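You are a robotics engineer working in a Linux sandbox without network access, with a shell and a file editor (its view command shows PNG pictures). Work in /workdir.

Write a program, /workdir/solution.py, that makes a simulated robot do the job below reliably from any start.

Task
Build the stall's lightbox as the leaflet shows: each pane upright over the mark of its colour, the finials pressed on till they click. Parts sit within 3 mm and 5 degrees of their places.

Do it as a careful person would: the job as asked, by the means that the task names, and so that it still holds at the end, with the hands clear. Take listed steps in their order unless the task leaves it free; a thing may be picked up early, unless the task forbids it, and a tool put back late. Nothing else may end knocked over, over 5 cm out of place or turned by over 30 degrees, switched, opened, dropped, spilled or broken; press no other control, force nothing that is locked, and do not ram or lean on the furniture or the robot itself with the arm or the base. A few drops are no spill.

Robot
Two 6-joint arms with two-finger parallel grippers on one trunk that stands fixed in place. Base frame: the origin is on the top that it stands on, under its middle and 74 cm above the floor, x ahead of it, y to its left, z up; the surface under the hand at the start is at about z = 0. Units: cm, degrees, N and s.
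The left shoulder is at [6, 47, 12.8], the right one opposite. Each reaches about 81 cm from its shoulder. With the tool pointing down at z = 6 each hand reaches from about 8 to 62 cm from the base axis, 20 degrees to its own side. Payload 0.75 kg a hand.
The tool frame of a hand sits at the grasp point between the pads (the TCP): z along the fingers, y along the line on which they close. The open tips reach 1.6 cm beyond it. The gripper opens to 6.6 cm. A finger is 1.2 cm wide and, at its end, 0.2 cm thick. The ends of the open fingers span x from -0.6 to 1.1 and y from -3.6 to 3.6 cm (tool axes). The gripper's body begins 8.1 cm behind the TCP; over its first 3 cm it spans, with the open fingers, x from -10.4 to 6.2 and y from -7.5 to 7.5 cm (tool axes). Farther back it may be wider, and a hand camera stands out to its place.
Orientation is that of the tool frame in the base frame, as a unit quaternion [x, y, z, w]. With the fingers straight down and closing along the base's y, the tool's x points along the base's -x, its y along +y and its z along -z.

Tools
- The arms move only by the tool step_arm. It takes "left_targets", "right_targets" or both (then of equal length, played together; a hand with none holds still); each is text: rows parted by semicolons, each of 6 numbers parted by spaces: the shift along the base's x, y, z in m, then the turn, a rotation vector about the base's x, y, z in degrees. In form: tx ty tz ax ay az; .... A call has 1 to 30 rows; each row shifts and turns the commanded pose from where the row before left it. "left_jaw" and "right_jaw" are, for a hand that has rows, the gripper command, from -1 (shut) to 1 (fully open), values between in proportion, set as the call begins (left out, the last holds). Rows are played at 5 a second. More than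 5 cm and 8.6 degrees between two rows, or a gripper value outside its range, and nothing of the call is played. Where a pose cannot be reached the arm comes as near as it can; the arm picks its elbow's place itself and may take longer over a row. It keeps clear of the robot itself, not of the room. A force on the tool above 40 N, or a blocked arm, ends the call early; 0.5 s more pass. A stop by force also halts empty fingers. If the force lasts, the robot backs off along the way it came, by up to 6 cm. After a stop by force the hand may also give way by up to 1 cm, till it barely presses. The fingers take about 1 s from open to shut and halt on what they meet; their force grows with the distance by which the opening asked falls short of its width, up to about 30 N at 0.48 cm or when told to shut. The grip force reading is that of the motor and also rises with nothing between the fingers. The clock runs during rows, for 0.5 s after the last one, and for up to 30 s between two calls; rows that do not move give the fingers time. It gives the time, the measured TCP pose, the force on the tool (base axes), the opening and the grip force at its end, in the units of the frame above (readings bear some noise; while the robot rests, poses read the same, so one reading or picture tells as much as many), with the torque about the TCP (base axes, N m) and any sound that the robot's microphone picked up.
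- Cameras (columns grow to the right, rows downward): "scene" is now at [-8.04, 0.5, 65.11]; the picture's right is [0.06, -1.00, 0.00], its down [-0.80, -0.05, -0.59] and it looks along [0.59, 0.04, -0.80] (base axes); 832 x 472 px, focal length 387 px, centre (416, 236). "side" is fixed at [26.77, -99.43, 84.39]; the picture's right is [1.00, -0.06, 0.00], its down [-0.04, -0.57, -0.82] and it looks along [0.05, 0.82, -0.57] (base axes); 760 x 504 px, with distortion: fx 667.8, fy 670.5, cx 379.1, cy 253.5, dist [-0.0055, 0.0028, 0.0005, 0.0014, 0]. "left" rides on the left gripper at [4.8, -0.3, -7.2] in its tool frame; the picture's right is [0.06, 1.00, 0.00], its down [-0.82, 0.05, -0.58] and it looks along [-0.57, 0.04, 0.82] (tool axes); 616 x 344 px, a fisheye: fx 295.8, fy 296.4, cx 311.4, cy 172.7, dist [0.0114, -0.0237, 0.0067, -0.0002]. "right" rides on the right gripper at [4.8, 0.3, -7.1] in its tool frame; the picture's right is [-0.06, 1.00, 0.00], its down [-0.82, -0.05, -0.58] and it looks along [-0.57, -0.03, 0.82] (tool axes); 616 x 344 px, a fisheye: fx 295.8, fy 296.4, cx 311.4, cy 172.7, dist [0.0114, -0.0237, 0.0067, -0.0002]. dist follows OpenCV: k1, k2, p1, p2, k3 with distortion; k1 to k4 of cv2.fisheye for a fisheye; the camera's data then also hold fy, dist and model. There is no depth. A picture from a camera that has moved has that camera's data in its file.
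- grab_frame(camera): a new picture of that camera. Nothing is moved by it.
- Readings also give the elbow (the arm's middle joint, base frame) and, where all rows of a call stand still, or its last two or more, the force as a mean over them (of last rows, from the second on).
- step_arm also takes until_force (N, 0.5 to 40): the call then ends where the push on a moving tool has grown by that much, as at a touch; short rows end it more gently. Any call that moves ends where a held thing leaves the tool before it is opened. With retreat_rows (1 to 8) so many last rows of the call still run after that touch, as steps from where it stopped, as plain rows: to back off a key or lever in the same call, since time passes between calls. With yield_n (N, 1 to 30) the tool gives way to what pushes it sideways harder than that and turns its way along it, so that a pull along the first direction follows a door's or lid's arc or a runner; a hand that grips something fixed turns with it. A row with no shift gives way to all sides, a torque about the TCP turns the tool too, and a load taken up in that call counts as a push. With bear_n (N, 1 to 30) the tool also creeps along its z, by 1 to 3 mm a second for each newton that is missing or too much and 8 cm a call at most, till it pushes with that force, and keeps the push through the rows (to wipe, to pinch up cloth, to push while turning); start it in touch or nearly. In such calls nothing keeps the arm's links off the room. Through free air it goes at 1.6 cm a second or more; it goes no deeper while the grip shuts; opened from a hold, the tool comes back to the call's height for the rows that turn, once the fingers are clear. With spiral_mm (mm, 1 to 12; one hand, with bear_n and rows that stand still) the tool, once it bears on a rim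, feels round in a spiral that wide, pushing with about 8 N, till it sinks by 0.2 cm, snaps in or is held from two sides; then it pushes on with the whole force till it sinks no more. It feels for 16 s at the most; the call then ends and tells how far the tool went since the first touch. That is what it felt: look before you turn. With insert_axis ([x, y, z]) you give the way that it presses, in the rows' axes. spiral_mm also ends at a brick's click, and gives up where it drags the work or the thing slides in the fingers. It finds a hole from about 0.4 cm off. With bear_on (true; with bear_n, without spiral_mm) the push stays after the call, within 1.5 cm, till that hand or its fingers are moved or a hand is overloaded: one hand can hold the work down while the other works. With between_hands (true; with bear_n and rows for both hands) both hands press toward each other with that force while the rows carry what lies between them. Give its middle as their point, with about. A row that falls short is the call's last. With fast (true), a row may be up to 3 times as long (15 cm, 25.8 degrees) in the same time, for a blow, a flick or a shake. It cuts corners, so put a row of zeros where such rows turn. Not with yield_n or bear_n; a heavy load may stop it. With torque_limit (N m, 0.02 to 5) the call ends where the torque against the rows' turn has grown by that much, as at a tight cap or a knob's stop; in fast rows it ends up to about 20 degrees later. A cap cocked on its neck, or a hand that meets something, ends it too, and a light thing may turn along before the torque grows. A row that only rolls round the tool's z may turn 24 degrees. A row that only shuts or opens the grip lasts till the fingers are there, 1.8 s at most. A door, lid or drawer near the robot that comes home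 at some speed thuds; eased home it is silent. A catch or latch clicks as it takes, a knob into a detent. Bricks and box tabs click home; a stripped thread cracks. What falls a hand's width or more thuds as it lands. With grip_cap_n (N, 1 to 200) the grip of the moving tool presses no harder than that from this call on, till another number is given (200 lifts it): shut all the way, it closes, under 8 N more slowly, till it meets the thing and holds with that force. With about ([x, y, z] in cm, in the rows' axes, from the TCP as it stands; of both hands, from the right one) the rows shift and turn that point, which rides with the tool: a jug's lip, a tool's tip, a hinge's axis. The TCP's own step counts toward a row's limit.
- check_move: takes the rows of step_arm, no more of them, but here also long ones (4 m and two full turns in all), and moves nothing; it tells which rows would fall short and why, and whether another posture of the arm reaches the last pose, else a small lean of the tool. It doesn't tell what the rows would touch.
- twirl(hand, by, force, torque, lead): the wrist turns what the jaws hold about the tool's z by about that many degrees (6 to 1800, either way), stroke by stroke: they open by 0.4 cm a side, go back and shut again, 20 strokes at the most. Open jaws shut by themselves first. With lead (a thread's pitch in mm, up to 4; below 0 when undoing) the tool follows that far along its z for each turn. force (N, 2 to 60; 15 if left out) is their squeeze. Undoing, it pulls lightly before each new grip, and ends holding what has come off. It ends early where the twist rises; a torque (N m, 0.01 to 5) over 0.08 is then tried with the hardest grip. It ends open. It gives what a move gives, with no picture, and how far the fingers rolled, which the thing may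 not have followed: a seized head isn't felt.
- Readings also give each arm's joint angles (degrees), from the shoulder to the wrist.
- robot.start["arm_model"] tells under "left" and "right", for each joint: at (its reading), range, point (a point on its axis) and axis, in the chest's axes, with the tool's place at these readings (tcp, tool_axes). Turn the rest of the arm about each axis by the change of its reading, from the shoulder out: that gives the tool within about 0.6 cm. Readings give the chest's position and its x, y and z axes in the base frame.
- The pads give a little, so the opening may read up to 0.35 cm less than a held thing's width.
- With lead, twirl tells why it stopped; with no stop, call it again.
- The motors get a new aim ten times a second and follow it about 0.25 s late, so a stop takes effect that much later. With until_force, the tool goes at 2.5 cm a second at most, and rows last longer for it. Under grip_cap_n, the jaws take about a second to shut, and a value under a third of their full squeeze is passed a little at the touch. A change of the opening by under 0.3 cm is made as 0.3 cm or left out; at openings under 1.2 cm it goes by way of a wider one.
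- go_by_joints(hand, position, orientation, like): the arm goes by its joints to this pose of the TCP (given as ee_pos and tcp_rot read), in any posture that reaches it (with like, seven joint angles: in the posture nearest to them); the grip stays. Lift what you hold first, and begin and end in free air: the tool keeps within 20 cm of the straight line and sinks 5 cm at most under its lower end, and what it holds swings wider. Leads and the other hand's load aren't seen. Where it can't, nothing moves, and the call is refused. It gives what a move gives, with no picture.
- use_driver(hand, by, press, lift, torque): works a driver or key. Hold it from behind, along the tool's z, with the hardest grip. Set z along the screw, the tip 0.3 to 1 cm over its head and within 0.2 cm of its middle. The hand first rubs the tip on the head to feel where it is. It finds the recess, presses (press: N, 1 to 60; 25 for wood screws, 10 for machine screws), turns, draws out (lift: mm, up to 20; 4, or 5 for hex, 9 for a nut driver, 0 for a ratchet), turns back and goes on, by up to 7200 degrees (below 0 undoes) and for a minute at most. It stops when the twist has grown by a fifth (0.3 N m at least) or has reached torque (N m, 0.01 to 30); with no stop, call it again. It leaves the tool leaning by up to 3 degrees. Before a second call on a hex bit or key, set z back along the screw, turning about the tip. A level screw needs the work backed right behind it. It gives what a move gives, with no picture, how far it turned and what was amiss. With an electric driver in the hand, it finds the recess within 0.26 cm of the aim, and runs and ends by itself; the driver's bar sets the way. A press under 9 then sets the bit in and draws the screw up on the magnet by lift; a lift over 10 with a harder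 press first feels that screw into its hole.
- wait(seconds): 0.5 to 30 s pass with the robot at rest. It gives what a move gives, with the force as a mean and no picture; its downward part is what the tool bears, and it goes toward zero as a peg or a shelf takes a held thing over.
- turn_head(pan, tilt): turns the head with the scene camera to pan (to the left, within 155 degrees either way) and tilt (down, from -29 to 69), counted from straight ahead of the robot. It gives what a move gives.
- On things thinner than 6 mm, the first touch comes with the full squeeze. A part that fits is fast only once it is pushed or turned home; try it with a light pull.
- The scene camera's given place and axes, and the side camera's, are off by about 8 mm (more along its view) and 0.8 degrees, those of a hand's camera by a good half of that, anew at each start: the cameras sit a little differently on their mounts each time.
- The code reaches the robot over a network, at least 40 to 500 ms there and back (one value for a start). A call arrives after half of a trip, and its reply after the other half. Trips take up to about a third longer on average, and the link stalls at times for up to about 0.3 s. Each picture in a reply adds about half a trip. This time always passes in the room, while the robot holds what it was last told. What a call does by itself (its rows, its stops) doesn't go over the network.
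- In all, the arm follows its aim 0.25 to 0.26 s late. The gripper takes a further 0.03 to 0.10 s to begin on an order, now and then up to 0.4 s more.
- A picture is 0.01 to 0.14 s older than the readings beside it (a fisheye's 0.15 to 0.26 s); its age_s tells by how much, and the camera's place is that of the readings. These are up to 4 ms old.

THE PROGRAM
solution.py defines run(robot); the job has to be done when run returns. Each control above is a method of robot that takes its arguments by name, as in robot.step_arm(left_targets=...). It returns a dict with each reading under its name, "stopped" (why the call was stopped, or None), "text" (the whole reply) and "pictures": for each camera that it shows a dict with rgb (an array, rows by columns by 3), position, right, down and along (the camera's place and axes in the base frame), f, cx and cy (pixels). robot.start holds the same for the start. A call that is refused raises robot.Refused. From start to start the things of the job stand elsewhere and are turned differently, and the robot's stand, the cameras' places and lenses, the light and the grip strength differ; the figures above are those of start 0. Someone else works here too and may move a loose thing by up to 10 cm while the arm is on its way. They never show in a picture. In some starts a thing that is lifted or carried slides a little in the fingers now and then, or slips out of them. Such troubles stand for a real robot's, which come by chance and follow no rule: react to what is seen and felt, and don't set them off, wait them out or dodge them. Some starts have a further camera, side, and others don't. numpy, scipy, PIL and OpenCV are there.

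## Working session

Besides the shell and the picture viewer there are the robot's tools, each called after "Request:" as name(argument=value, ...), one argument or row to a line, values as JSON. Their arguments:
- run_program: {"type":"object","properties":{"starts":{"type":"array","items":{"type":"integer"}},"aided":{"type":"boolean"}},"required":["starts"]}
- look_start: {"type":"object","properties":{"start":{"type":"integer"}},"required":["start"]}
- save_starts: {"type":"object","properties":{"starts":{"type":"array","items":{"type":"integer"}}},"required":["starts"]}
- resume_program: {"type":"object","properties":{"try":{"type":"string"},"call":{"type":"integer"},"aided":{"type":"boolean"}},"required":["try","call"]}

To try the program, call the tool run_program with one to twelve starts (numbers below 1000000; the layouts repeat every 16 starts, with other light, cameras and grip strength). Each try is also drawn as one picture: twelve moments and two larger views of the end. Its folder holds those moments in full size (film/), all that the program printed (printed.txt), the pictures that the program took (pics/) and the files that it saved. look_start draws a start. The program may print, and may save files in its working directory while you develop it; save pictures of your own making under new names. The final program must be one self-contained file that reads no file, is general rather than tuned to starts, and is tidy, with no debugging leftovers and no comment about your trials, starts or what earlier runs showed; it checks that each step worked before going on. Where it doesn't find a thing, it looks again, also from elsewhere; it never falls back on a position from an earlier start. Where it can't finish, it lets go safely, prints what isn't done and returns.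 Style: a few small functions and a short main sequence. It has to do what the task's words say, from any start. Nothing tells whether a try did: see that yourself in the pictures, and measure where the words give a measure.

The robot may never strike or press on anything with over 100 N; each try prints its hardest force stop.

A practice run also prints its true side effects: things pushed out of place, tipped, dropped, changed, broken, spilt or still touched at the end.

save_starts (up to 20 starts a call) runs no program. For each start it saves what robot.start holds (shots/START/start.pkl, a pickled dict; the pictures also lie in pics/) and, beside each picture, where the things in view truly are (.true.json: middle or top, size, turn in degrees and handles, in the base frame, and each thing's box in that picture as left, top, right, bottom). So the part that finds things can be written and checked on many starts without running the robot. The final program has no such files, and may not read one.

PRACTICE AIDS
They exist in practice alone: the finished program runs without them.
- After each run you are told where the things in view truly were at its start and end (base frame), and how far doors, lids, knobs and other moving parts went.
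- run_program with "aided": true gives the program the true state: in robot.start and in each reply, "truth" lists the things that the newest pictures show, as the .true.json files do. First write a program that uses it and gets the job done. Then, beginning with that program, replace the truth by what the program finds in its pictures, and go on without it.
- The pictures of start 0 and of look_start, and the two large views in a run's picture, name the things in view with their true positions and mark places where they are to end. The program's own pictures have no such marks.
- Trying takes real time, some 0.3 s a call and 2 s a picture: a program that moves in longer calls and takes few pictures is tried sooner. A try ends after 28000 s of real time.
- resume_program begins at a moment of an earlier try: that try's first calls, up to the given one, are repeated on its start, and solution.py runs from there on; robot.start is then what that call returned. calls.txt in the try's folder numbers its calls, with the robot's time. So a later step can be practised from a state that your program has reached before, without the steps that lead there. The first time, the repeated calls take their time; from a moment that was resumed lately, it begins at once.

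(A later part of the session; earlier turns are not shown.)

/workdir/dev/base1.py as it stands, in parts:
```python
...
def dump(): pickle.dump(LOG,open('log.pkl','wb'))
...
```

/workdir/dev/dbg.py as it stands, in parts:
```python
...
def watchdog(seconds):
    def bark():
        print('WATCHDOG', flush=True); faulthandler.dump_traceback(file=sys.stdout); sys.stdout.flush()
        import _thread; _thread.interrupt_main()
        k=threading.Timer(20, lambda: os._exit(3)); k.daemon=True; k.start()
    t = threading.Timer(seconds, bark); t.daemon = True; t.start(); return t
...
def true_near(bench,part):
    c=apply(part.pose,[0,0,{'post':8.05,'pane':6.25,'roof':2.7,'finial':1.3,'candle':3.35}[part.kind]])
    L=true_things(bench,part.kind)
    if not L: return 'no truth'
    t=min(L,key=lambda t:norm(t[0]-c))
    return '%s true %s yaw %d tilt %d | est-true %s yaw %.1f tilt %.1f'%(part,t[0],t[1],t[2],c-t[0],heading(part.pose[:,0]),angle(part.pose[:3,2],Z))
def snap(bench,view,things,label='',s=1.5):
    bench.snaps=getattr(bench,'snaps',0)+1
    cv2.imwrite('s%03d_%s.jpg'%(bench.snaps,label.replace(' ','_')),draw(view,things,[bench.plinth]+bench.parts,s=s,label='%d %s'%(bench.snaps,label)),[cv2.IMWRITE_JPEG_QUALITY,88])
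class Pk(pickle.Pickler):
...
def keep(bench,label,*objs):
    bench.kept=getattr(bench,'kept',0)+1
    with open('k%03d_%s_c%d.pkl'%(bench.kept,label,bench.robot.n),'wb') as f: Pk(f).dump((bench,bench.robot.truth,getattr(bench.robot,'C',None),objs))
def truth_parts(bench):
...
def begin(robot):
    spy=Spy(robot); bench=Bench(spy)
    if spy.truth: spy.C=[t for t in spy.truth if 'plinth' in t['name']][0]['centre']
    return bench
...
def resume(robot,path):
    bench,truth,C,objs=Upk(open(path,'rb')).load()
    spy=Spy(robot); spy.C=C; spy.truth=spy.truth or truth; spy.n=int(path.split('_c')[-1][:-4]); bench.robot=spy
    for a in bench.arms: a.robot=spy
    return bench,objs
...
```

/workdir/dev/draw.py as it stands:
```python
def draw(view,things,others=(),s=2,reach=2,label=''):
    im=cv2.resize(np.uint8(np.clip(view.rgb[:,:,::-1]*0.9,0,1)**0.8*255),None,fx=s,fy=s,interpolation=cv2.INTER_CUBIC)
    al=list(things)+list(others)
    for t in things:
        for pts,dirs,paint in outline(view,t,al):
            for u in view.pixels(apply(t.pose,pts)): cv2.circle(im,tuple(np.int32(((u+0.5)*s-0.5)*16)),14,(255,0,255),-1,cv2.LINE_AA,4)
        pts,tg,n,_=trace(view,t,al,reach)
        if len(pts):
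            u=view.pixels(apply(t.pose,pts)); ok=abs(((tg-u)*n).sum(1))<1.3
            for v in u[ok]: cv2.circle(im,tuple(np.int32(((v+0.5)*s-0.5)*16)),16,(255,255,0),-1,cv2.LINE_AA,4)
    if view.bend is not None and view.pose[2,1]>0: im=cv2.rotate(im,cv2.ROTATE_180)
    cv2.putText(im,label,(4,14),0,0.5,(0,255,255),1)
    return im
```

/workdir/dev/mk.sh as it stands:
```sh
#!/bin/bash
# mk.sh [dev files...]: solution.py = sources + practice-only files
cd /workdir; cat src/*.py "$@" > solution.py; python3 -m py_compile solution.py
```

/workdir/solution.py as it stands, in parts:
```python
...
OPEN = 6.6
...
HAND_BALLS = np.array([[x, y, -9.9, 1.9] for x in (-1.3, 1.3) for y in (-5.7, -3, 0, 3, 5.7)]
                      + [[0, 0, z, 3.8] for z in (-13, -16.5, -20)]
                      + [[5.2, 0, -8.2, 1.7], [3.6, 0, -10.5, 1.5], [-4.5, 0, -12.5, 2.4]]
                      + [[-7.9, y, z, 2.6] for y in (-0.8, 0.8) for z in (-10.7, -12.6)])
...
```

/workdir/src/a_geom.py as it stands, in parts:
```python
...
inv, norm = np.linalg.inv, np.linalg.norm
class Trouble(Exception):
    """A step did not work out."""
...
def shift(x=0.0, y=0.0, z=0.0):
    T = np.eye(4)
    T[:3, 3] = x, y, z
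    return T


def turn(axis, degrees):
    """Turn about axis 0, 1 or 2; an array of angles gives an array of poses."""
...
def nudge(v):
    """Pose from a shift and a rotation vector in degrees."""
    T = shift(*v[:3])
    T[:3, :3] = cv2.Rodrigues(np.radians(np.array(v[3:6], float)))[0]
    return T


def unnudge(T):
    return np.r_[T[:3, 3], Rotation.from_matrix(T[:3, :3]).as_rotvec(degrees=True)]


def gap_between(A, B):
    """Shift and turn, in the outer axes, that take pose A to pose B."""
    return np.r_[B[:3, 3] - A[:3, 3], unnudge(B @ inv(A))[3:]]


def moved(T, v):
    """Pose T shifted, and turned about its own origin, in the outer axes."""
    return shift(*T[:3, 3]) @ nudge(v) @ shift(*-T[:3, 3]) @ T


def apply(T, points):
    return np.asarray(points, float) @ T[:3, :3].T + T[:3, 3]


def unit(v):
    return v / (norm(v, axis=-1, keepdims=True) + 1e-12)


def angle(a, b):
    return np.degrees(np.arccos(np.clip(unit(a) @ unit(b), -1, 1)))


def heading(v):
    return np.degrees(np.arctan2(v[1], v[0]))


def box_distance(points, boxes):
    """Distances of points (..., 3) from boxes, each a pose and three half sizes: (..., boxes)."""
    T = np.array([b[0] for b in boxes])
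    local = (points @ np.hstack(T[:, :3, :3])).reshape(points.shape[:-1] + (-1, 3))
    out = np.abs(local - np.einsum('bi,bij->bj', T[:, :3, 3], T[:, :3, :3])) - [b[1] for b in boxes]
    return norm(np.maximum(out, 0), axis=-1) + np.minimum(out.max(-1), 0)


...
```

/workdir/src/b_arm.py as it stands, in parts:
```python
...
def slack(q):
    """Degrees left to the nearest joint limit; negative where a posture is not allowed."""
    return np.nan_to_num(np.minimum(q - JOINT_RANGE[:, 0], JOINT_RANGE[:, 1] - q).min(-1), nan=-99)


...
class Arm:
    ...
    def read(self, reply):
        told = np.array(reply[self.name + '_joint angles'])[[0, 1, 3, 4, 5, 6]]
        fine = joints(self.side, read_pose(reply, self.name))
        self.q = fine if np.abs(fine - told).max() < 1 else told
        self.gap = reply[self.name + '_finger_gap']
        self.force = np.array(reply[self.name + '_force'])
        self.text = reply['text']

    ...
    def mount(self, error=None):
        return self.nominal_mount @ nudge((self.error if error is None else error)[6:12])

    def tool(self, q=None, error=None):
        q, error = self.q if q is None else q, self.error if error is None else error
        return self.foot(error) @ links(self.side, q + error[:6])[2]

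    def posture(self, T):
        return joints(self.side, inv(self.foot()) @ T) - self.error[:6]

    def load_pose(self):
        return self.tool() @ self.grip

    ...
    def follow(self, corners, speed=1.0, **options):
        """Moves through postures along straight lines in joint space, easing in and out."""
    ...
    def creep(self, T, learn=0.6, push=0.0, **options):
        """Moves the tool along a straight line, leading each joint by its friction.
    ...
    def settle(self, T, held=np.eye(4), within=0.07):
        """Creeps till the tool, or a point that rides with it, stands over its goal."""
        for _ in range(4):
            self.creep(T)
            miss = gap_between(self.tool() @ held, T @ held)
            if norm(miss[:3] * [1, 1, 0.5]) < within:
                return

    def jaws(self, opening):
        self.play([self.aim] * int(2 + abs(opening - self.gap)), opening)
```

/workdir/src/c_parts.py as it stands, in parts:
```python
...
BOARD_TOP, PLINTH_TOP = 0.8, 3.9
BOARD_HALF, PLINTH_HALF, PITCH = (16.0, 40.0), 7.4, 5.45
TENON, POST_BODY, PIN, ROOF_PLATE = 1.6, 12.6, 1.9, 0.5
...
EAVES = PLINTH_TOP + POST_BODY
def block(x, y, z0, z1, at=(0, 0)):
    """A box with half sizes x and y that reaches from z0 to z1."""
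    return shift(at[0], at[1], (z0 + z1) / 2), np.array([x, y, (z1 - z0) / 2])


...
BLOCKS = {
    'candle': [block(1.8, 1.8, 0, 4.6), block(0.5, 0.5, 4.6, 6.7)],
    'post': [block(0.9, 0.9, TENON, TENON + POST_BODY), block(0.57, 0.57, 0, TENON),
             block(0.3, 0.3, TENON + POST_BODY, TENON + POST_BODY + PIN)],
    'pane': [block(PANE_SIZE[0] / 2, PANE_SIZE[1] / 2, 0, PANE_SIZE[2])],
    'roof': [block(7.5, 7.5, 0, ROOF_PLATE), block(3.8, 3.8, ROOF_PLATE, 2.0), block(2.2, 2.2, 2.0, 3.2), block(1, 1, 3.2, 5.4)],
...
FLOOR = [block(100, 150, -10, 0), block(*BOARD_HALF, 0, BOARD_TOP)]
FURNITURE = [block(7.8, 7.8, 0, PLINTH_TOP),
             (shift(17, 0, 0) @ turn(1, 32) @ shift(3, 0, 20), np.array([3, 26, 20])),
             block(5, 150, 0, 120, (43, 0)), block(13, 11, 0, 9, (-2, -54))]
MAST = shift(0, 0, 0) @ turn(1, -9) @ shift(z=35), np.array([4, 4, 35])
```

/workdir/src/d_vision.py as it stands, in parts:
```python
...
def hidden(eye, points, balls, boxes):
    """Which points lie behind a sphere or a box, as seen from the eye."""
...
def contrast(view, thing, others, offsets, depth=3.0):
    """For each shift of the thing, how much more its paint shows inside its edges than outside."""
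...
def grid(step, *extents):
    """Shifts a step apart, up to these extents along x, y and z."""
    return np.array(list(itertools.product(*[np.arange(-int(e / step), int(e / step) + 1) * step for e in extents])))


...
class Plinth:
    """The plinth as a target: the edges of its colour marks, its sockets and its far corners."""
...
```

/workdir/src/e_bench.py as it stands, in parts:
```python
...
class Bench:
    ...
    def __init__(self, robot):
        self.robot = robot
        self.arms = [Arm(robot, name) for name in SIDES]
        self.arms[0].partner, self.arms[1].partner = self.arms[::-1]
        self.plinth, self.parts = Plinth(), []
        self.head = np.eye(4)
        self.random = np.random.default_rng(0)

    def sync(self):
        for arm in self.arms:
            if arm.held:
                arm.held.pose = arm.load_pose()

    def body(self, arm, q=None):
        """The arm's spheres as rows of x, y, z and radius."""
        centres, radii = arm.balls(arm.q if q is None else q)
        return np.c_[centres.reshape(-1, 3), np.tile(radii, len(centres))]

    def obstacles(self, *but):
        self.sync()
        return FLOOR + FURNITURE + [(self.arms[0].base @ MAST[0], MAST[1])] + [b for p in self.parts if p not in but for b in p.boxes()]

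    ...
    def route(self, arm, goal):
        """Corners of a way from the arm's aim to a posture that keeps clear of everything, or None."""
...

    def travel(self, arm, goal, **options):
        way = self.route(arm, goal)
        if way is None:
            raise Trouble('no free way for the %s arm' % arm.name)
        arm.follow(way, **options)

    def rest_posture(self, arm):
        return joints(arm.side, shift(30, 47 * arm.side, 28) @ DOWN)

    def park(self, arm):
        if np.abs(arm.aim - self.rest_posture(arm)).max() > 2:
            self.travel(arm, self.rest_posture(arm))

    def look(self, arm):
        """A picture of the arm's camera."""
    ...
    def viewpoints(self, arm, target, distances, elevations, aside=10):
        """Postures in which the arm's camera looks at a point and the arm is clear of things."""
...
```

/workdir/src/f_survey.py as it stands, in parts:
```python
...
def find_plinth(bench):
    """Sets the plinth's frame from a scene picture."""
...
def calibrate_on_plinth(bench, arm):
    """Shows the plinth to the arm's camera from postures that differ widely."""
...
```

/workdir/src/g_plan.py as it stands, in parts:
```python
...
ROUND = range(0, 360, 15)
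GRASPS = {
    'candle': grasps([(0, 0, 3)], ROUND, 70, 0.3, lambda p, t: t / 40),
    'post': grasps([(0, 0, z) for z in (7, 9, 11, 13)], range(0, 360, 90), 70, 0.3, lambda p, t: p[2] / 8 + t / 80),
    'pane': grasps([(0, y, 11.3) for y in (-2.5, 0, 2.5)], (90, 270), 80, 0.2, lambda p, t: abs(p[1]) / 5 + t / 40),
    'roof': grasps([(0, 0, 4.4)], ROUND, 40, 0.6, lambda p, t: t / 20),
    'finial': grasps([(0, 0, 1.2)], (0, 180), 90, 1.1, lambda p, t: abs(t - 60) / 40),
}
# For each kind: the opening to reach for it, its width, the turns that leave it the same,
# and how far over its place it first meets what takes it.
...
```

View /workdir/v.png

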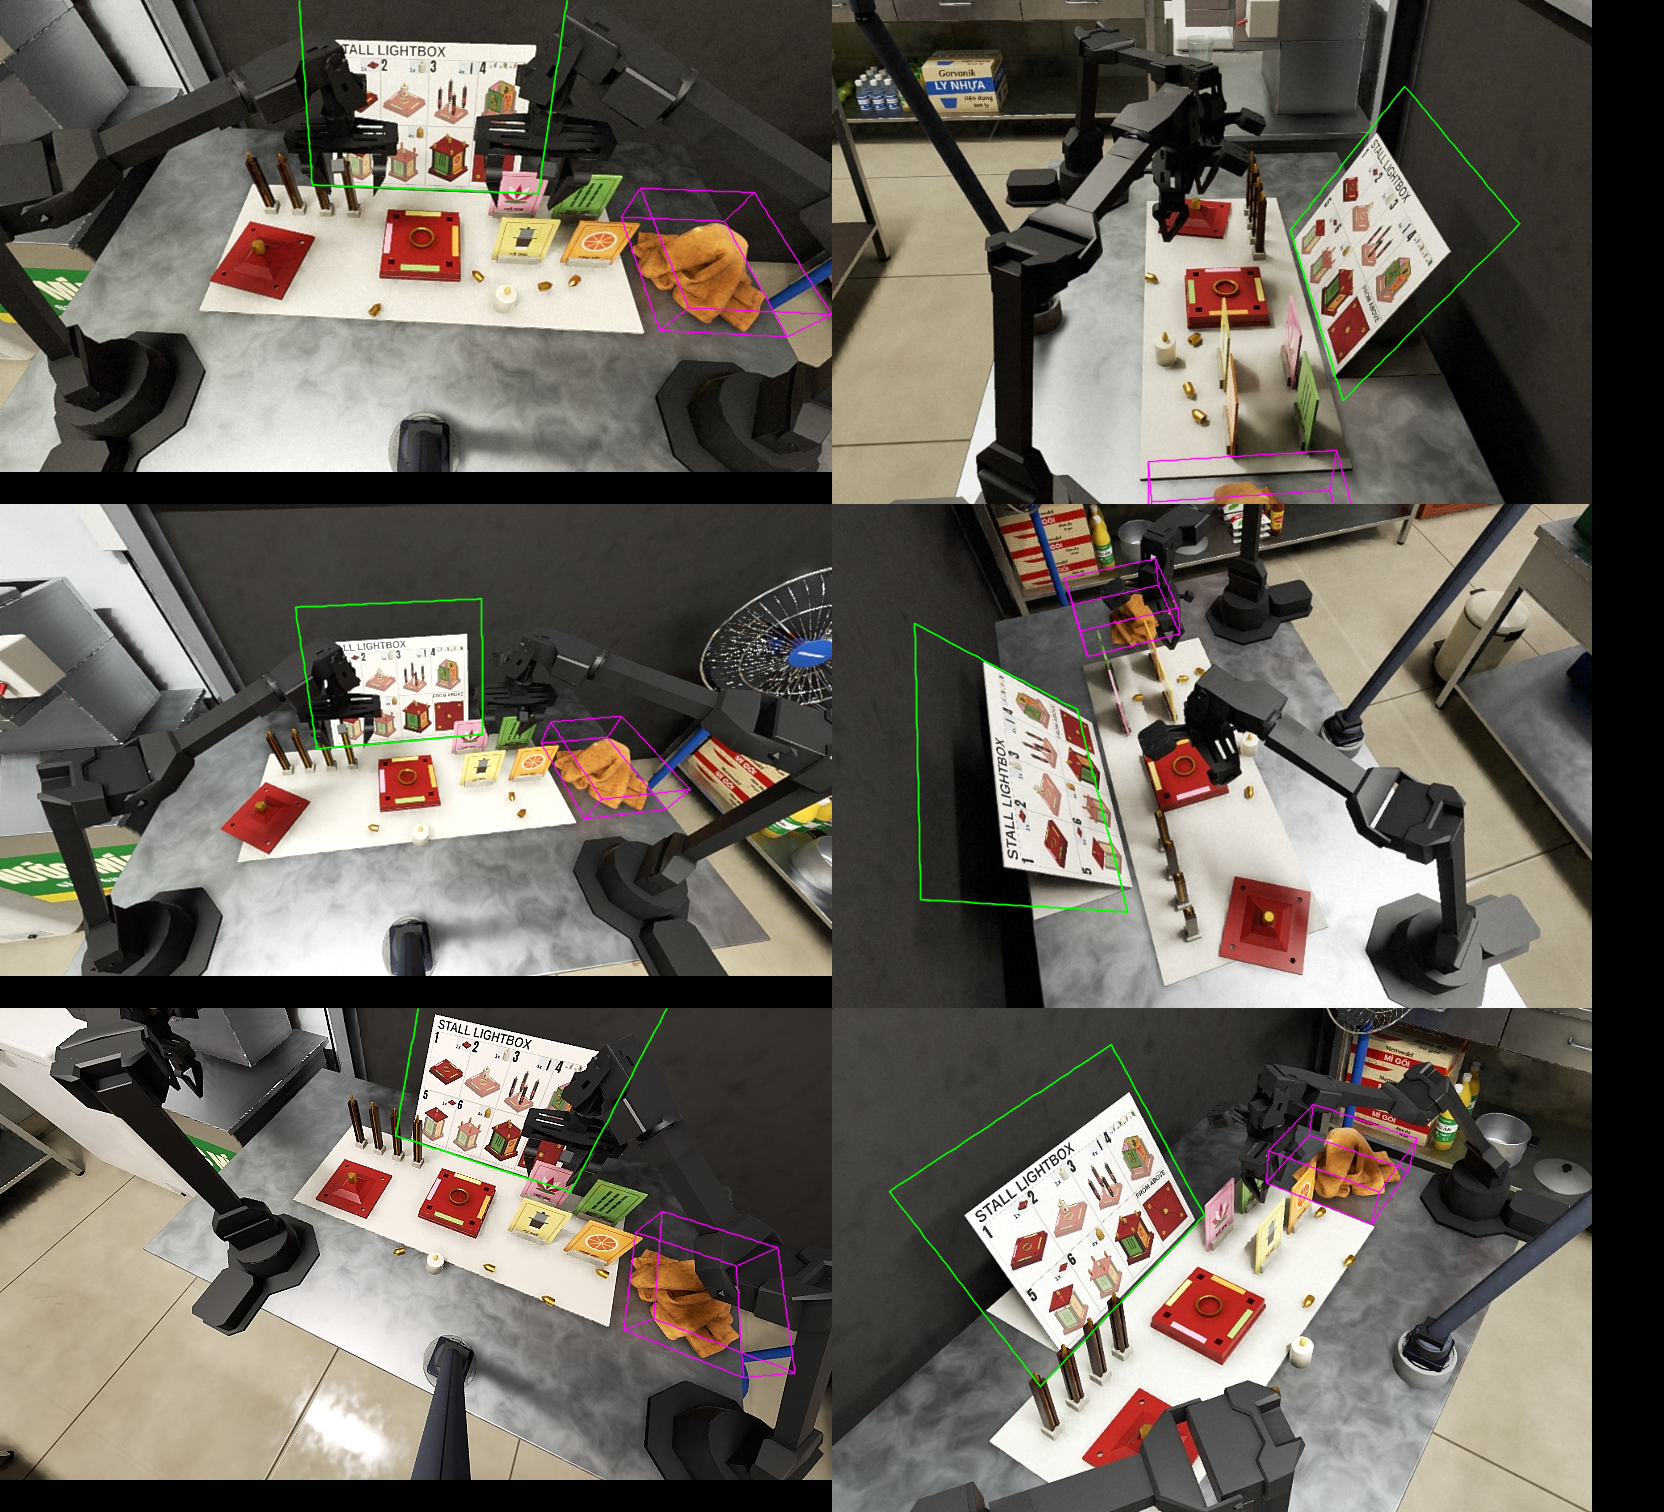

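```bash
cd /workdir; python3 - <<'E'
s=open('src/c_parts.py').read()
s=s.replace("shift(3, 0, 20), np.array([3, 26, 20]))","shift(3, 0, 16), np.array([3, 24, 16]))").replace("block(5, 150, 0, 120, (43, 0))","block(5, 150, 0, 120, (40, 0))")
open('src/c_parts.py','w').write(s)
s=open('src/g_plan.py').read()
a=s.index("# For each kind: the opening")
s=s[:a]+'''# For each kind: the opening to reach for it, its width, and the turns that leave it the same.
OPENING = {'candle': 6.4, 'post': 3.4, 'pane': 2.2, 'roof': 4.6, 'finial': 3.2}
WIDTH = {'candle': 3.8, 'post': 1.8, 'pane': 0.4, 'roof': 2.0, 'finial': 1.7}
SYMMETRY = {'candle': ROUND, 'post': (0,), 'pane': (0, 180), 'roof': range(0, 360, 90), 'finial': ROUND}
BACK, LIFT, HOVER, LET_GO = shift(z=-6), shift(z=3.5), 1.5, 1.4

# A place for a part: `entry` is how far over it the part first meets what takes it, and
# `corners` are the posts that it goes onto or between.
Place = collections.namedtuple('Place', 'kind colour pose entry corners')
# `early` is how far over the goal a pane is let go, to slide down its grooves.
Plan = collections.namedtuple('Plan', 'cost arm part grasp place goal early')


def rate(bench, arm, part, stations, gaps):
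    """The cost of each row of tool poses that one arm is to pass through; infinite where it cannot."""
    q = arm.posture(stations)
    spare = slack(q).min(1)
    good = (spare > 2.5) & (np.abs(np.diff(q, axis=1)).max((1, 2)) < 45)
    cost = np.full(len(q), np.inf)
    if good.any():
        boxes = bench.obstacles(part)[len(FLOOR):]
        room, floor = (np.min([bench.room(arm, q[good, k], some, gap, margin=0.6) for k, gap in enumerate(gaps)], axis=0)
                       for some in (boxes, FLOOR))
        cost[good] = np.where((room > 0) & (floor > -0.1), 1 / (np.abs(room) + 0.4) + 4 / spare[good], np.inf)
    return cost


def rate_picks(bench, arm, part, at):
    return rate(bench, arm, part, np.stack([at @ BACK, at, LIFT @ at], 1), (OPEN, OPENING[part.kind], WIDTH[part.kind]))


def rate_placings(bench, arm, part, at, entry):
    width = WIDTH[part.kind]
    return rate(bench, arm, part, np.stack([shift(z=entry + HOVER) @ at, shift(z=entry / 2) @ at, at, at @ BACK], 1),
                (width, width, width + LET_GO, width + LET_GO))


def good_grasps(bench, arm, part):
    """The grasps with which the arm can pick up the part, and their costs."""
    grasp, cost = GRASPS[part.kind]
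    hand = np.einsum('kij,nj->kni', grasp[:, :3], np.c_[HAND_BALLS[:, :3], np.ones(len(HAND_BALLS))])
    clear = (box_distance(hand, BLOCKS[part.kind]).min(2) - HAND_BALLS[:, 3]).min(1) > 0.5
    cost = np.where(clear, cost + rate_picks(bench, arm, part, part.pose @ grasp), np.inf)
    best = np.argsort(cost)[:min(120, np.isfinite(cost).sum())]
    return grasp[best], cost[best]


def plans(bench, parts, places):
    """Ways to take one of these parts to one of these places, the best first."""
    found = []
    for arm, part in itertools.product(bench.arms, parts):
        grasp, cost = good_grasps(bench, arm, part)
        for place in places if len(cost) else ():
            for spin, early in itertools.product(SYMMETRY[part.kind], (0, 1, 2, 3) if place.entry > 5 else (0,)):
                goal = place.pose @ turn(2, spin) if place.entry else place.pose
                total = cost + early / 2 + rate_placings(bench, arm, part, shift(z=early) @ goal @ grasp, place.entry - early)
                found += [Plan(c, arm, part, G, place, goal, early) for G, c in zip(grasp, total) if np.isfinite(c)]
                if not place.entry:
                    break
    return sorted(found, key=lambda plan: plan.cost)
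'''
open('src/g_plan.py','w').write(s)
s=open('src/e_bench.py').read()
s=s.replace("self.plinth, self.parts = Plinth(), []","self.plinth, self.parts, self.posts = Plinth(), [], {}")
s=s.replace('''    def travel(self, arm, goal, **options):
        way = self.route(arm, goal)
        if way is None:
''','''    def make_way(self, arm, postures):
        """Parks the other arm if it stands near any of these postures."""
        load = arm.held.balls(arm.grip) if arm.held else None
        if self.room(arm, postures, [block(1, 1, -99, -98)], OPEN, load, self.body(arm.partner)).min() < 2:
            self.park(arm.partner)

    def travel(self, arm, goal, **options):
        way = self.route(arm, goal)
        if way is None and not arm.partner.held and not self.parked(arm.partner):
            self.park(arm.partner)
            way = self.route(arm, goal)
        if way is None:
''')
s=s.replace('''    def park(self, arm):
        if np.abs(arm.aim - self.rest_posture(arm)).max() > 2:
            self.travel(arm, self.rest_posture(arm))
''','''    def parked(self, arm):
        return np.abs(arm.aim - self.rest_posture(arm)).max() < 2

    def park(self, arm):
        if not self.parked(arm):
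            way = self.route(arm, self.rest_posture(arm))
            if way is None:
                raise Trouble('the %s arm cannot get clear' % arm.name)
            arm.follow(way, opening=None if arm.held else OPEN)
''')
open('src/e_bench.py','w').write(s)
E
cat > src/h_handle.py <<'E'


# ---------------------------------------------------------------- taking and placing a part

FIXED = np.full(6, 1e-4)


def sight(bench, arm, part):
    """Fits a loose part to a new picture of the camera whose hand is to take it."""
    view = bench.look(arm)
    view.spread, others = FIXED, [bench.plinth] + bench.parts
    offsets = grid(0.2, 1.6, 1.6, 0)
    score = contrast(view, part, others, offsets) - 0.03 * norm(offsets, axis=1)
    part.pose, part.spread = shift(*offsets[score.argmax()]) @ part.pose, np.r_[0.5, 0.5, 0.15, 2, 2, 5]
    adjust([view], [part], others)
    return part.fit > 0.5 and part.support > 15


def check_grip(arm):
    if abs(arm.gap - WIDTH[arm.held.kind] + 0.1) > min(0.6, 0.5 * WIDTH[arm.held.kind]):
        part, arm.held = arm.held, None
        raise Trouble('the %s is not in the fingers' % part)


def pick(bench, plan):
    arm, part = plan.arm, plan.part
    at = part.pose @ plan.grasp
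    bench.make_way(arm, arm.posture(np.array([at @ BACK, at, LIFT @ at])))
    bench.travel(arm, arm.posture(at @ BACK), opening=OPEN)
    if not sight(bench, arm, part):
        raise Trouble('the %s is not where it was' % part)
    at = part.pose @ plan.grasp
    arm.creep(at @ shift(z=-3), opening=OPENING[part.kind])
    arm.creep(at @ shift(z=-0.8))
    arm.settle(at, within=0.12)
    arm.jaws(0)
    # The fingers centre the part and square it to their pads.
    slip = unnudge(inv(arm.tool()) @ part.pose @ plan.grasp) * [1, 0, 1, 0, 1, 0]
    arm.held, arm.grip = part, nudge(slip) @ inv(plan.grasp)
    check_grip(arm)
    arm.creep(LIFT @ arm.tool())
    check_grip(arm)


def station(bench, plan):
    """Takes the free arm to where its camera sees the joint from another side than the working hand's does."""
    arm, free = plan.arm, plan.arm.partner
    T, half = BLOCKS[plan.part.kind][0]
    points = apply(plan.goal, [[x, y, plan.place.entry + z] for x in (-half[0], half[0])
                               for y in (-half[1], half[1]) for z in (0.1, 1.5)])
    target, at = points.mean(0), shift(z=plan.early) @ plan.goal @ inv(arm.grip)
    sweep = bench.body(arm, arm.posture(np.array([shift(z=plan.place.entry + HOVER - plan.early) @ at, at, at @ BACK])))
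    q = bench.viewpoints(free, target, (14, 18, 23, 29, 36), range(5, 70, 12))
    q = q[bench.room(free, q, bench.obstacles(), OPEN, balls=sweep) > 1]
    eyes = (free.tool(q) @ free.mount())[:, :3, 3]
    balls, boxes = bench.body(arm), bench.obstacles(plan.part)
    seen = np.array([1 - hidden(eye, points, balls, boxes).mean() for eye in eyes])
    own = unit((target - (arm.tool() @ arm.mount())[:3, 3]))
    rays = unit(target - eyes)
    cost = (-3 * seen + norm(target - eyes, axis=1) / 15 + np.abs(rays @ own) + 3 / slack(q)
            + np.abs(q - free.aim).max(1) / 200)
    for k in np.argsort(cost)[:4]:
        way = bench.route(free, q[k])
        if way is not None:
            return free.follow(way, opening=OPEN)
    raise Trouble('the joint cannot be seen')


def measure(bench, part, spread):
    """Fits a part, the posts and both hands' cameras to new pictures."""
    views = [bench.look(arm) for arm in bench.arms]
    posts = [p for p in bench.posts.values() if p is not part]
    for post in posts:
        post.spread = np.r_[0.05, 0.05, 0.03, 0.7, 0.7, 1]
    part.spread = spread
    adjust(views, [bench.plinth, part] + posts, bench.parts, (8, 4, 2))
    return part.fit > 0.5 and part.support > 20


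def measure_load(bench, arm):
    check_grip(arm)
    if measure(bench, arm.held, np.r_[0.3, 0.3, 0.2, 2, 2, 2]):
        arm.grip = inv(arm.tool()) @ arm.held.pose
    bench.sync()


def leaning(bench, plan):
    """The goal, moved along with the tops of the posts that take the part."""
    if not plan.place.corners:
        return plan.goal
    should, are = (np.array([apply(T, [0, 0, TENON + POST_BODY + 1]) @ [1, 1j, 0] for T in poses]) for poses in
                   ([CORNERS[k] for k in plan.place.corners], [bench.posts[k].pose for k in plan.place.corners]))
    spin = np.angle(((are - are.mean()) * (should - should.mean()).conj()).sum(), deg=True)
    off = are.mean() - should.mean()
    return moved(plan.goal, [off.real, off.imag, 0, 0, 0, spin])


def enter(bench, plan):
    """Touches down lightly, a little elsewhere each time, till the part sinks into its joint."""
    arm, entry = plan.arm, plan.place.entry
    measure_load(bench, arm)
    arm.creep(shift(z=entry + 0.6) @ leaning(bench, plan) @ inv(arm.grip))
    measure_load(bench, arm)
    for k in range(14):
        aside = 0.06 * np.sqrt(k) * np.array([np.cos(2.4 * k), np.sin(2.4 * k)])
        over = shift(*aside, entry + 0.25) @ leaning(bench, plan)
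        arm.settle(over @ inv(arm.grip), arm.grip)
        arm.creep(shift(z=-0.95) @ over @ inv(arm.grip), learn=0)
        measure_load(bench, arm)
        off = gap_between(over, arm.held.pose)
        if off[2] < -0.6 and norm(off[3:5]) < 2.5:
            return
        arm.creep(shift(z=0.6) @ arm.tool(), learn=0)
    raise Trouble('the %s does not go in' % plan.part)


def slide_home(bench, plan):
    """Lowers a part that has entered its joint to its goal."""
    arm = plan.arm
    for height in np.arange(plan.place.entry - 3.5, plan.early + 1, -3.0):
        arm.creep(shift(z=height) @ plan.goal @ inv(arm.grip), learn=0.3)
    arm.creep(shift(z=plan.early or -0.3) @ (plan.goal if plan.place.entry > 5 else leaning(bench, plan)) @ inv(arm.grip), learn=0)
    check_grip(arm)
    if arm.load_pose()[2, 3] > plan.goal[2, 3] + plan.early + 0.6:
        raise Trouble('the %s is stuck' % plan.part)


def press(arm):
    """Pushes down harder and harder, keeping the tool over its spot, till something clicks."""
    bias, below = arm.bias, shift(z=-0.9) @ arm.tool()
    for _ in range(12):
        arm.creep(below, learn=0.8)
        if 'click' in arm.text or arm.force[2] > 32:
            break
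    clicked, arm.bias = 'click' in arm.text, bias
    return clicked


def let_go(bench, arm):
    bench.sync()
    arm.creep(arm.tool(), learn=0)
    arm.jaws(min(OPEN, arm.gap + LET_GO))
    arm.held = None
    arm.creep(arm.tool() @ BACK, learn=0)


def fit_part(bench, plan):
    arm, part, place = plan.arm, plan.part, plan.place
    pick(bench, plan)
    over = arm.posture(shift(z=place.entry + HOVER) @ plan.goal @ inv(arm.grip))
    bench.make_way(arm, np.array([over, arm.posture(plan.goal @ inv(arm.grip))]))
    bench.travel(arm, over)
    check_grip(arm)
    station(bench, plan)
    enter(bench, plan)
    slide_home(bench, plan)
    if part.kind == 'finial' and not press(arm):
        print('no click')
    let_go(bench, arm)
    part.pose = plan.goal
    seen = measure(bench, part, np.r_[0.3, 0.3, 0.5, 2, 2, 2])
    print(part, 'seen', seen, gap_between(plan.goal, part.pose))
    part.placed = True
    if part.kind == 'post':
        bench.posts[[np.allclose(T, place.pose) for T in CORNERS].index(True)] = part
E
cat >> src/c_parts.py <<'E'
QUARTERS = turn(2, np.arange(4) * 90.0)
CORNERS = QUARTERS @ shift(-PITCH, -PITCH, PLINTH_TOP - TENON)
E
cat >> dev/dbg.py <<'E'
_adjust=adjust; DBG=dict(bench=None,tag='',snap=True)
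def adjust(views,things,others=(),reaches=(6,3,2)):
    b=DBG['bench']; real=[t for t in things if isinstance(t,Part)]
    if b is None or not real or sys._getframe(1).f_code.co_name not in ('sight','measure'): return _adjust(views,things,others,reaches)
    before=[t.pose for t in list(views)+list(things)]; _adjust(views,things,others,reaches); p=real[0]
    who=sys._getframe(2).f_code.co_name; b.snaps=getattr(b,'snaps',0)+1
    print(' [%d] #%d %s %s fit %.2f/%d moved %s'%(b.snaps,b.robot.n,who,true_near(b,p) if b.robot.truth else p,p.fit,p.support,gap_between(before[len(views)+list(things).index(p)],p.pose)))
    ims=[draw(v,things,[b.plinth]+b.parts,s=1.5,label='%d %s %s'%(b.snaps,who,v.arm.name if v.arm else 'scene')) for v in views]
    cv2.imwrite('s%03d_%s.jpg'%(b.snaps,p.kind),np.hstack(ims) if len({i.shape for i in ims})==1 else ims[0],[cv2.IMWRITE_JPEG_QUALITY,85])
    if DBG['snap']:
        vs=[copy.copy(v) for v in views]
        for v,T in zip(vs,before): v.rgb=np.float16(v.rgb); v.fitted=v.pose; v.pose=T
        with open('v%03d_%s.pkl'%(b.snaps,p.kind),'wb') as f: Pk(f).dump((b,b.robot.truth,b.robot.C if b.robot.truth else None,(vs,list(things),before[len(views):])))
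E
cat > dev/e7.py <<'E'
def all_places():
    P=[Place('candle',None,shift(z=PLINTH_TOP),0.8,())]
    P+=[Place('post',None,CORNERS[k],TENON,()) for k in (1,2,0,3)]
    P+=[Place('pane',c,QUARTERS[k]@shift(PITCH,0,PLINTH_TOP),POST_BODY,((k+1)%4,(k+2)%4)) for k,c in ((3,'orange'),(2,'green'),(0,'yellow'),(1,'pink'))]
    P+=[Place('roof',None,shift(z=EAVES),PIN,(0,1,2,3))]
    P+=[Place('finial',None,shift(z=TENON+POST_BODY+ROOF_PLATE)@CORNERS[k],PIN-ROOF_PLATE,(k,)) for k in (1,2,0,3)]
    return P
RESUME=None
def run(robot):
    watchdog(1500)
    if RESUME: bench,(first,)=resume(robot,RESUME)
    else:
        bench=begin(robot); L,R=bench.arms; first=0
        for a in bench.arms: a.follow([bench.rest_posture(a)])
        bench.robot.turn_head(pan=0,tilt=55)
        find_plinth(bench); bench.parts=truth_parts(bench)
        for a in (L,R):
            calibrate_on_plinth(bench,a); print(a.name,a.error,np.abs([gap_between(a.tool(q)@a.mount(),seen) for q,seen,_ in a.sightings]).max(0))
            if a is L: bench.park(a)
    DBG['bench']=bench
    for i,place in list(enumerate(all_places()))[first:]:
        keep(bench,'job%d'%i,i)
        P=plans(bench,[p for p in bench.parts if p.kind==place.kind and p.colour==place.colour and not p.placed],[place])
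        if not P: print('NO PLAN',place.kind,place.colour); continue
        p=P[0]; T=p.goal@p.grasp
        print('JOB',i,place.kind,place.colour,p.arm.name,'cost %.1f z %.1f tilt %+.0f az %.0f early %d t=%.0f'%(p.cost,p.grasp[2,3],angle(T[:3,2],-Z)*np.sign(T[2,0]),heading(T[:3,2]),p.early,bench.robot.t))
        fit_part(bench,p)
    for a in bench.arms: bench.park(a)
E
dev/mk.sh dev/draw.py dev/dbg.py dev/e7.py
```

```text
(no output)
```

Request:
run_program(
  starts=[0],
  aided=true,
)

```text
start 0: the program crashed; ended at 52 s after 24 calls; force stops 0; side effects: none; picture: runs/012_start0/film.png
truly, at the start (base frame, cm): green lightbox pane middle [46.5, -30.5, 7.1], turned -90.0 degrees; orange lightbox pane middle [35.0, -30.5, 7.1], turned -90.0 degrees; yellow lightbox pane middle [35.0, -17.0, 7.1], turned -90.0 degrees; pink lightbox pane middle [46.5, -17.0, 7.1], turned -90.0 degrees; grooved post middle [45.3, 35.0, 9.0], turned -180.0 degrees; grooved post middle [45.3, 29.0, 9.0], turned 90.0 degrees; grooved post middle [45.3, 23.0, 9.0], turned -180.0 degrees; grooved post middle [45.3, 17.0, 9.0], turned 90.0 degrees; battery candle middle [24.9, -13.4, 4.2], turned -102.0 degrees; lightbox roof middle [32.4, 33.0, 3.5], turned 78.0 degrees; brass finial middle [30.4, -8.9, 1.6], turned 132.0 degrees; brass finial middle [22.4, 9.6, 1.6], turned 58.0 degrees; brass finial middle [28.8, -21.8, 1.6], turned 16.0 degrees; brass finial middle [30.0, -27.1, 1.6], turned -136.0 degrees; lightbox plinth middle [36.8, 2.0, 2.8], turned -90.0 degrees; lightbox board middle [36.8, 2.0, 1.5], turned -90.0 degrees
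truly, at the end (base frame, cm): green lightbox pane middle [46.5, -30.5, 7.1], turned -90.0 degrees; orange lightbox pane middle [35.0, -30.5, 7.1], turned -90.0 degrees; yellow lightbox pane middle [35.0, -17.0, 7.1], turned -90.0 degrees; pink lightbox pane middle [46.5, -17.0, 7.1], turned -90.0 degrees; grooved post middle [45.3, 35.0, 9.0], turned -180.0 degrees; grooved post middle [45.3, 29.0, 9.0], turned 90.0 degrees; grooved post middle [45.3, 23.0, 9.0], turned -180.0 degrees; grooved post middle [45.3, 17.0, 9.0], turned 90.0 degrees; battery candle middle [24.9, -13.4, 4.2], turned -102.0 degrees; lightbox roof middle [32.4, 33.0, 3.5], turned 78.0 degrees; brass finial middle [30.4, -8.9, 1.6], turned 132.0 degrees; brass finial middle [22.4, 9.6, 1.6], turned 58.0 degrees; brass finial middle [28.8, -21.8, 1.6], turned 16.0 degrees; brass finial middle [30.0, -27.1, 1.6], turned -136.0 degrees; lightbox plinth middle [36.8, 2.0, 2.8], turned -90.0 degrees; lightbox board middle [36.8, 2.0, 1.5], turned -90.0 degrees
left [-0.58 -0.3   0.45  1.59 -0.71  0.32  0.44 -0.16 -0.64  0.08 -0.18  0.67 -0.3   0.22  0.02 -0.02 -0.07  0.58] [0.07 0.04 0.08 0.22 0.27 0.24]
right [-0.71 -0.17 -0.34  4.06  1.02  0.32  0.22 -0.17  1.22 -0.09  0.45  0.06  0.43 -0.12 -0.05  0.26  0.09  0.19] [0.06 0.11 0.06 0.16 0.16 0.07]
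JOB 0 candle None right cost 1.2 z 3.2 tilt +10 az 90 early 0 t=41
 [1] #24 pick candle true [-11.9 -15.4   4.2] yaw -102 tilt 0 | est-true [ 0.17  0.09 -0.14] yaw -103.3 tilt 0.8 fit 0.37/30 moved [-0.07  0.11 -0.14  0.21  0.79 -1.25]
Traceback (most recent call last):
  File "solution.py", line 1212, in run
    fit_part(bench,p)
    ~~~~~~~~^^^^^^^^^
  File "solution.py", line 1077, in fit_part
    pick(bench, plan)
    ~~~~^^^^^^^^^^^^^
  File "solution.py", line 959, in pick
    raise Trouble('the %s is not where it was' % part)
<run_path>.Trouble: the candle is not where it was
```

```bash
cd /workdir; ls; wc -l src/* dev/*; ls runs/012_start0
```

```text
__pycache__
dev
m0.png
m1.png
pics
runs
shots
solution.py
src
start0
tab.py
v.png
v2.png
    90 src/a_geom.py
   169 src/b_arm.py
    80 src/c_parts.py
   297 src/d_vision.py
   134 src/e_bench.py
    79 src/f_survey.py
    79 src/g_plan.py
   165 src/h_handle.py
    34 dev/base0.py
    45 dev/base1.py
   229 dev/cal.pkl
    32 dev/cam0.py
    79 dev/dbg.py
    13 dev/draw.py
    26 dev/e2.py
    54 dev/e3.py
    31 dev/e4.py
    32 dev/e5.py
    38 dev/e6.py
    28 dev/e7.py
     7 dev/guard.py
    35 dev/kin.py
    39 dev/lib.py
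     3 dev/mk.sh
    18 dev/mont.py
    73 dev/pl0.py
    10 dev/plot.py
    20 dev/t1.py
    15 dev/t10.py
    38 dev/t11.py
     8 dev/t12.py
     8 dev/t13.py
    19 dev/t14.py
    20 dev/t15.py
    20 dev/t16.py
    13 dev/t17.py
    17 dev/t18.py
    19 dev/t19.py
    16 dev/t2.py
    17 dev/t3.py
     8 dev/t4.py
    16 dev/t5.py
    32 dev/t6.py
    34 dev/t7.py
    15 dev/t8.py
    27 dev/t9.py
    28 dev/t9b.py
  2309 total
calls.txt
film
film.png
k001_job0_c21.pkl
pics
printed.txt
s001_candle.jpg
solution.py
v001_candle.pkl
```

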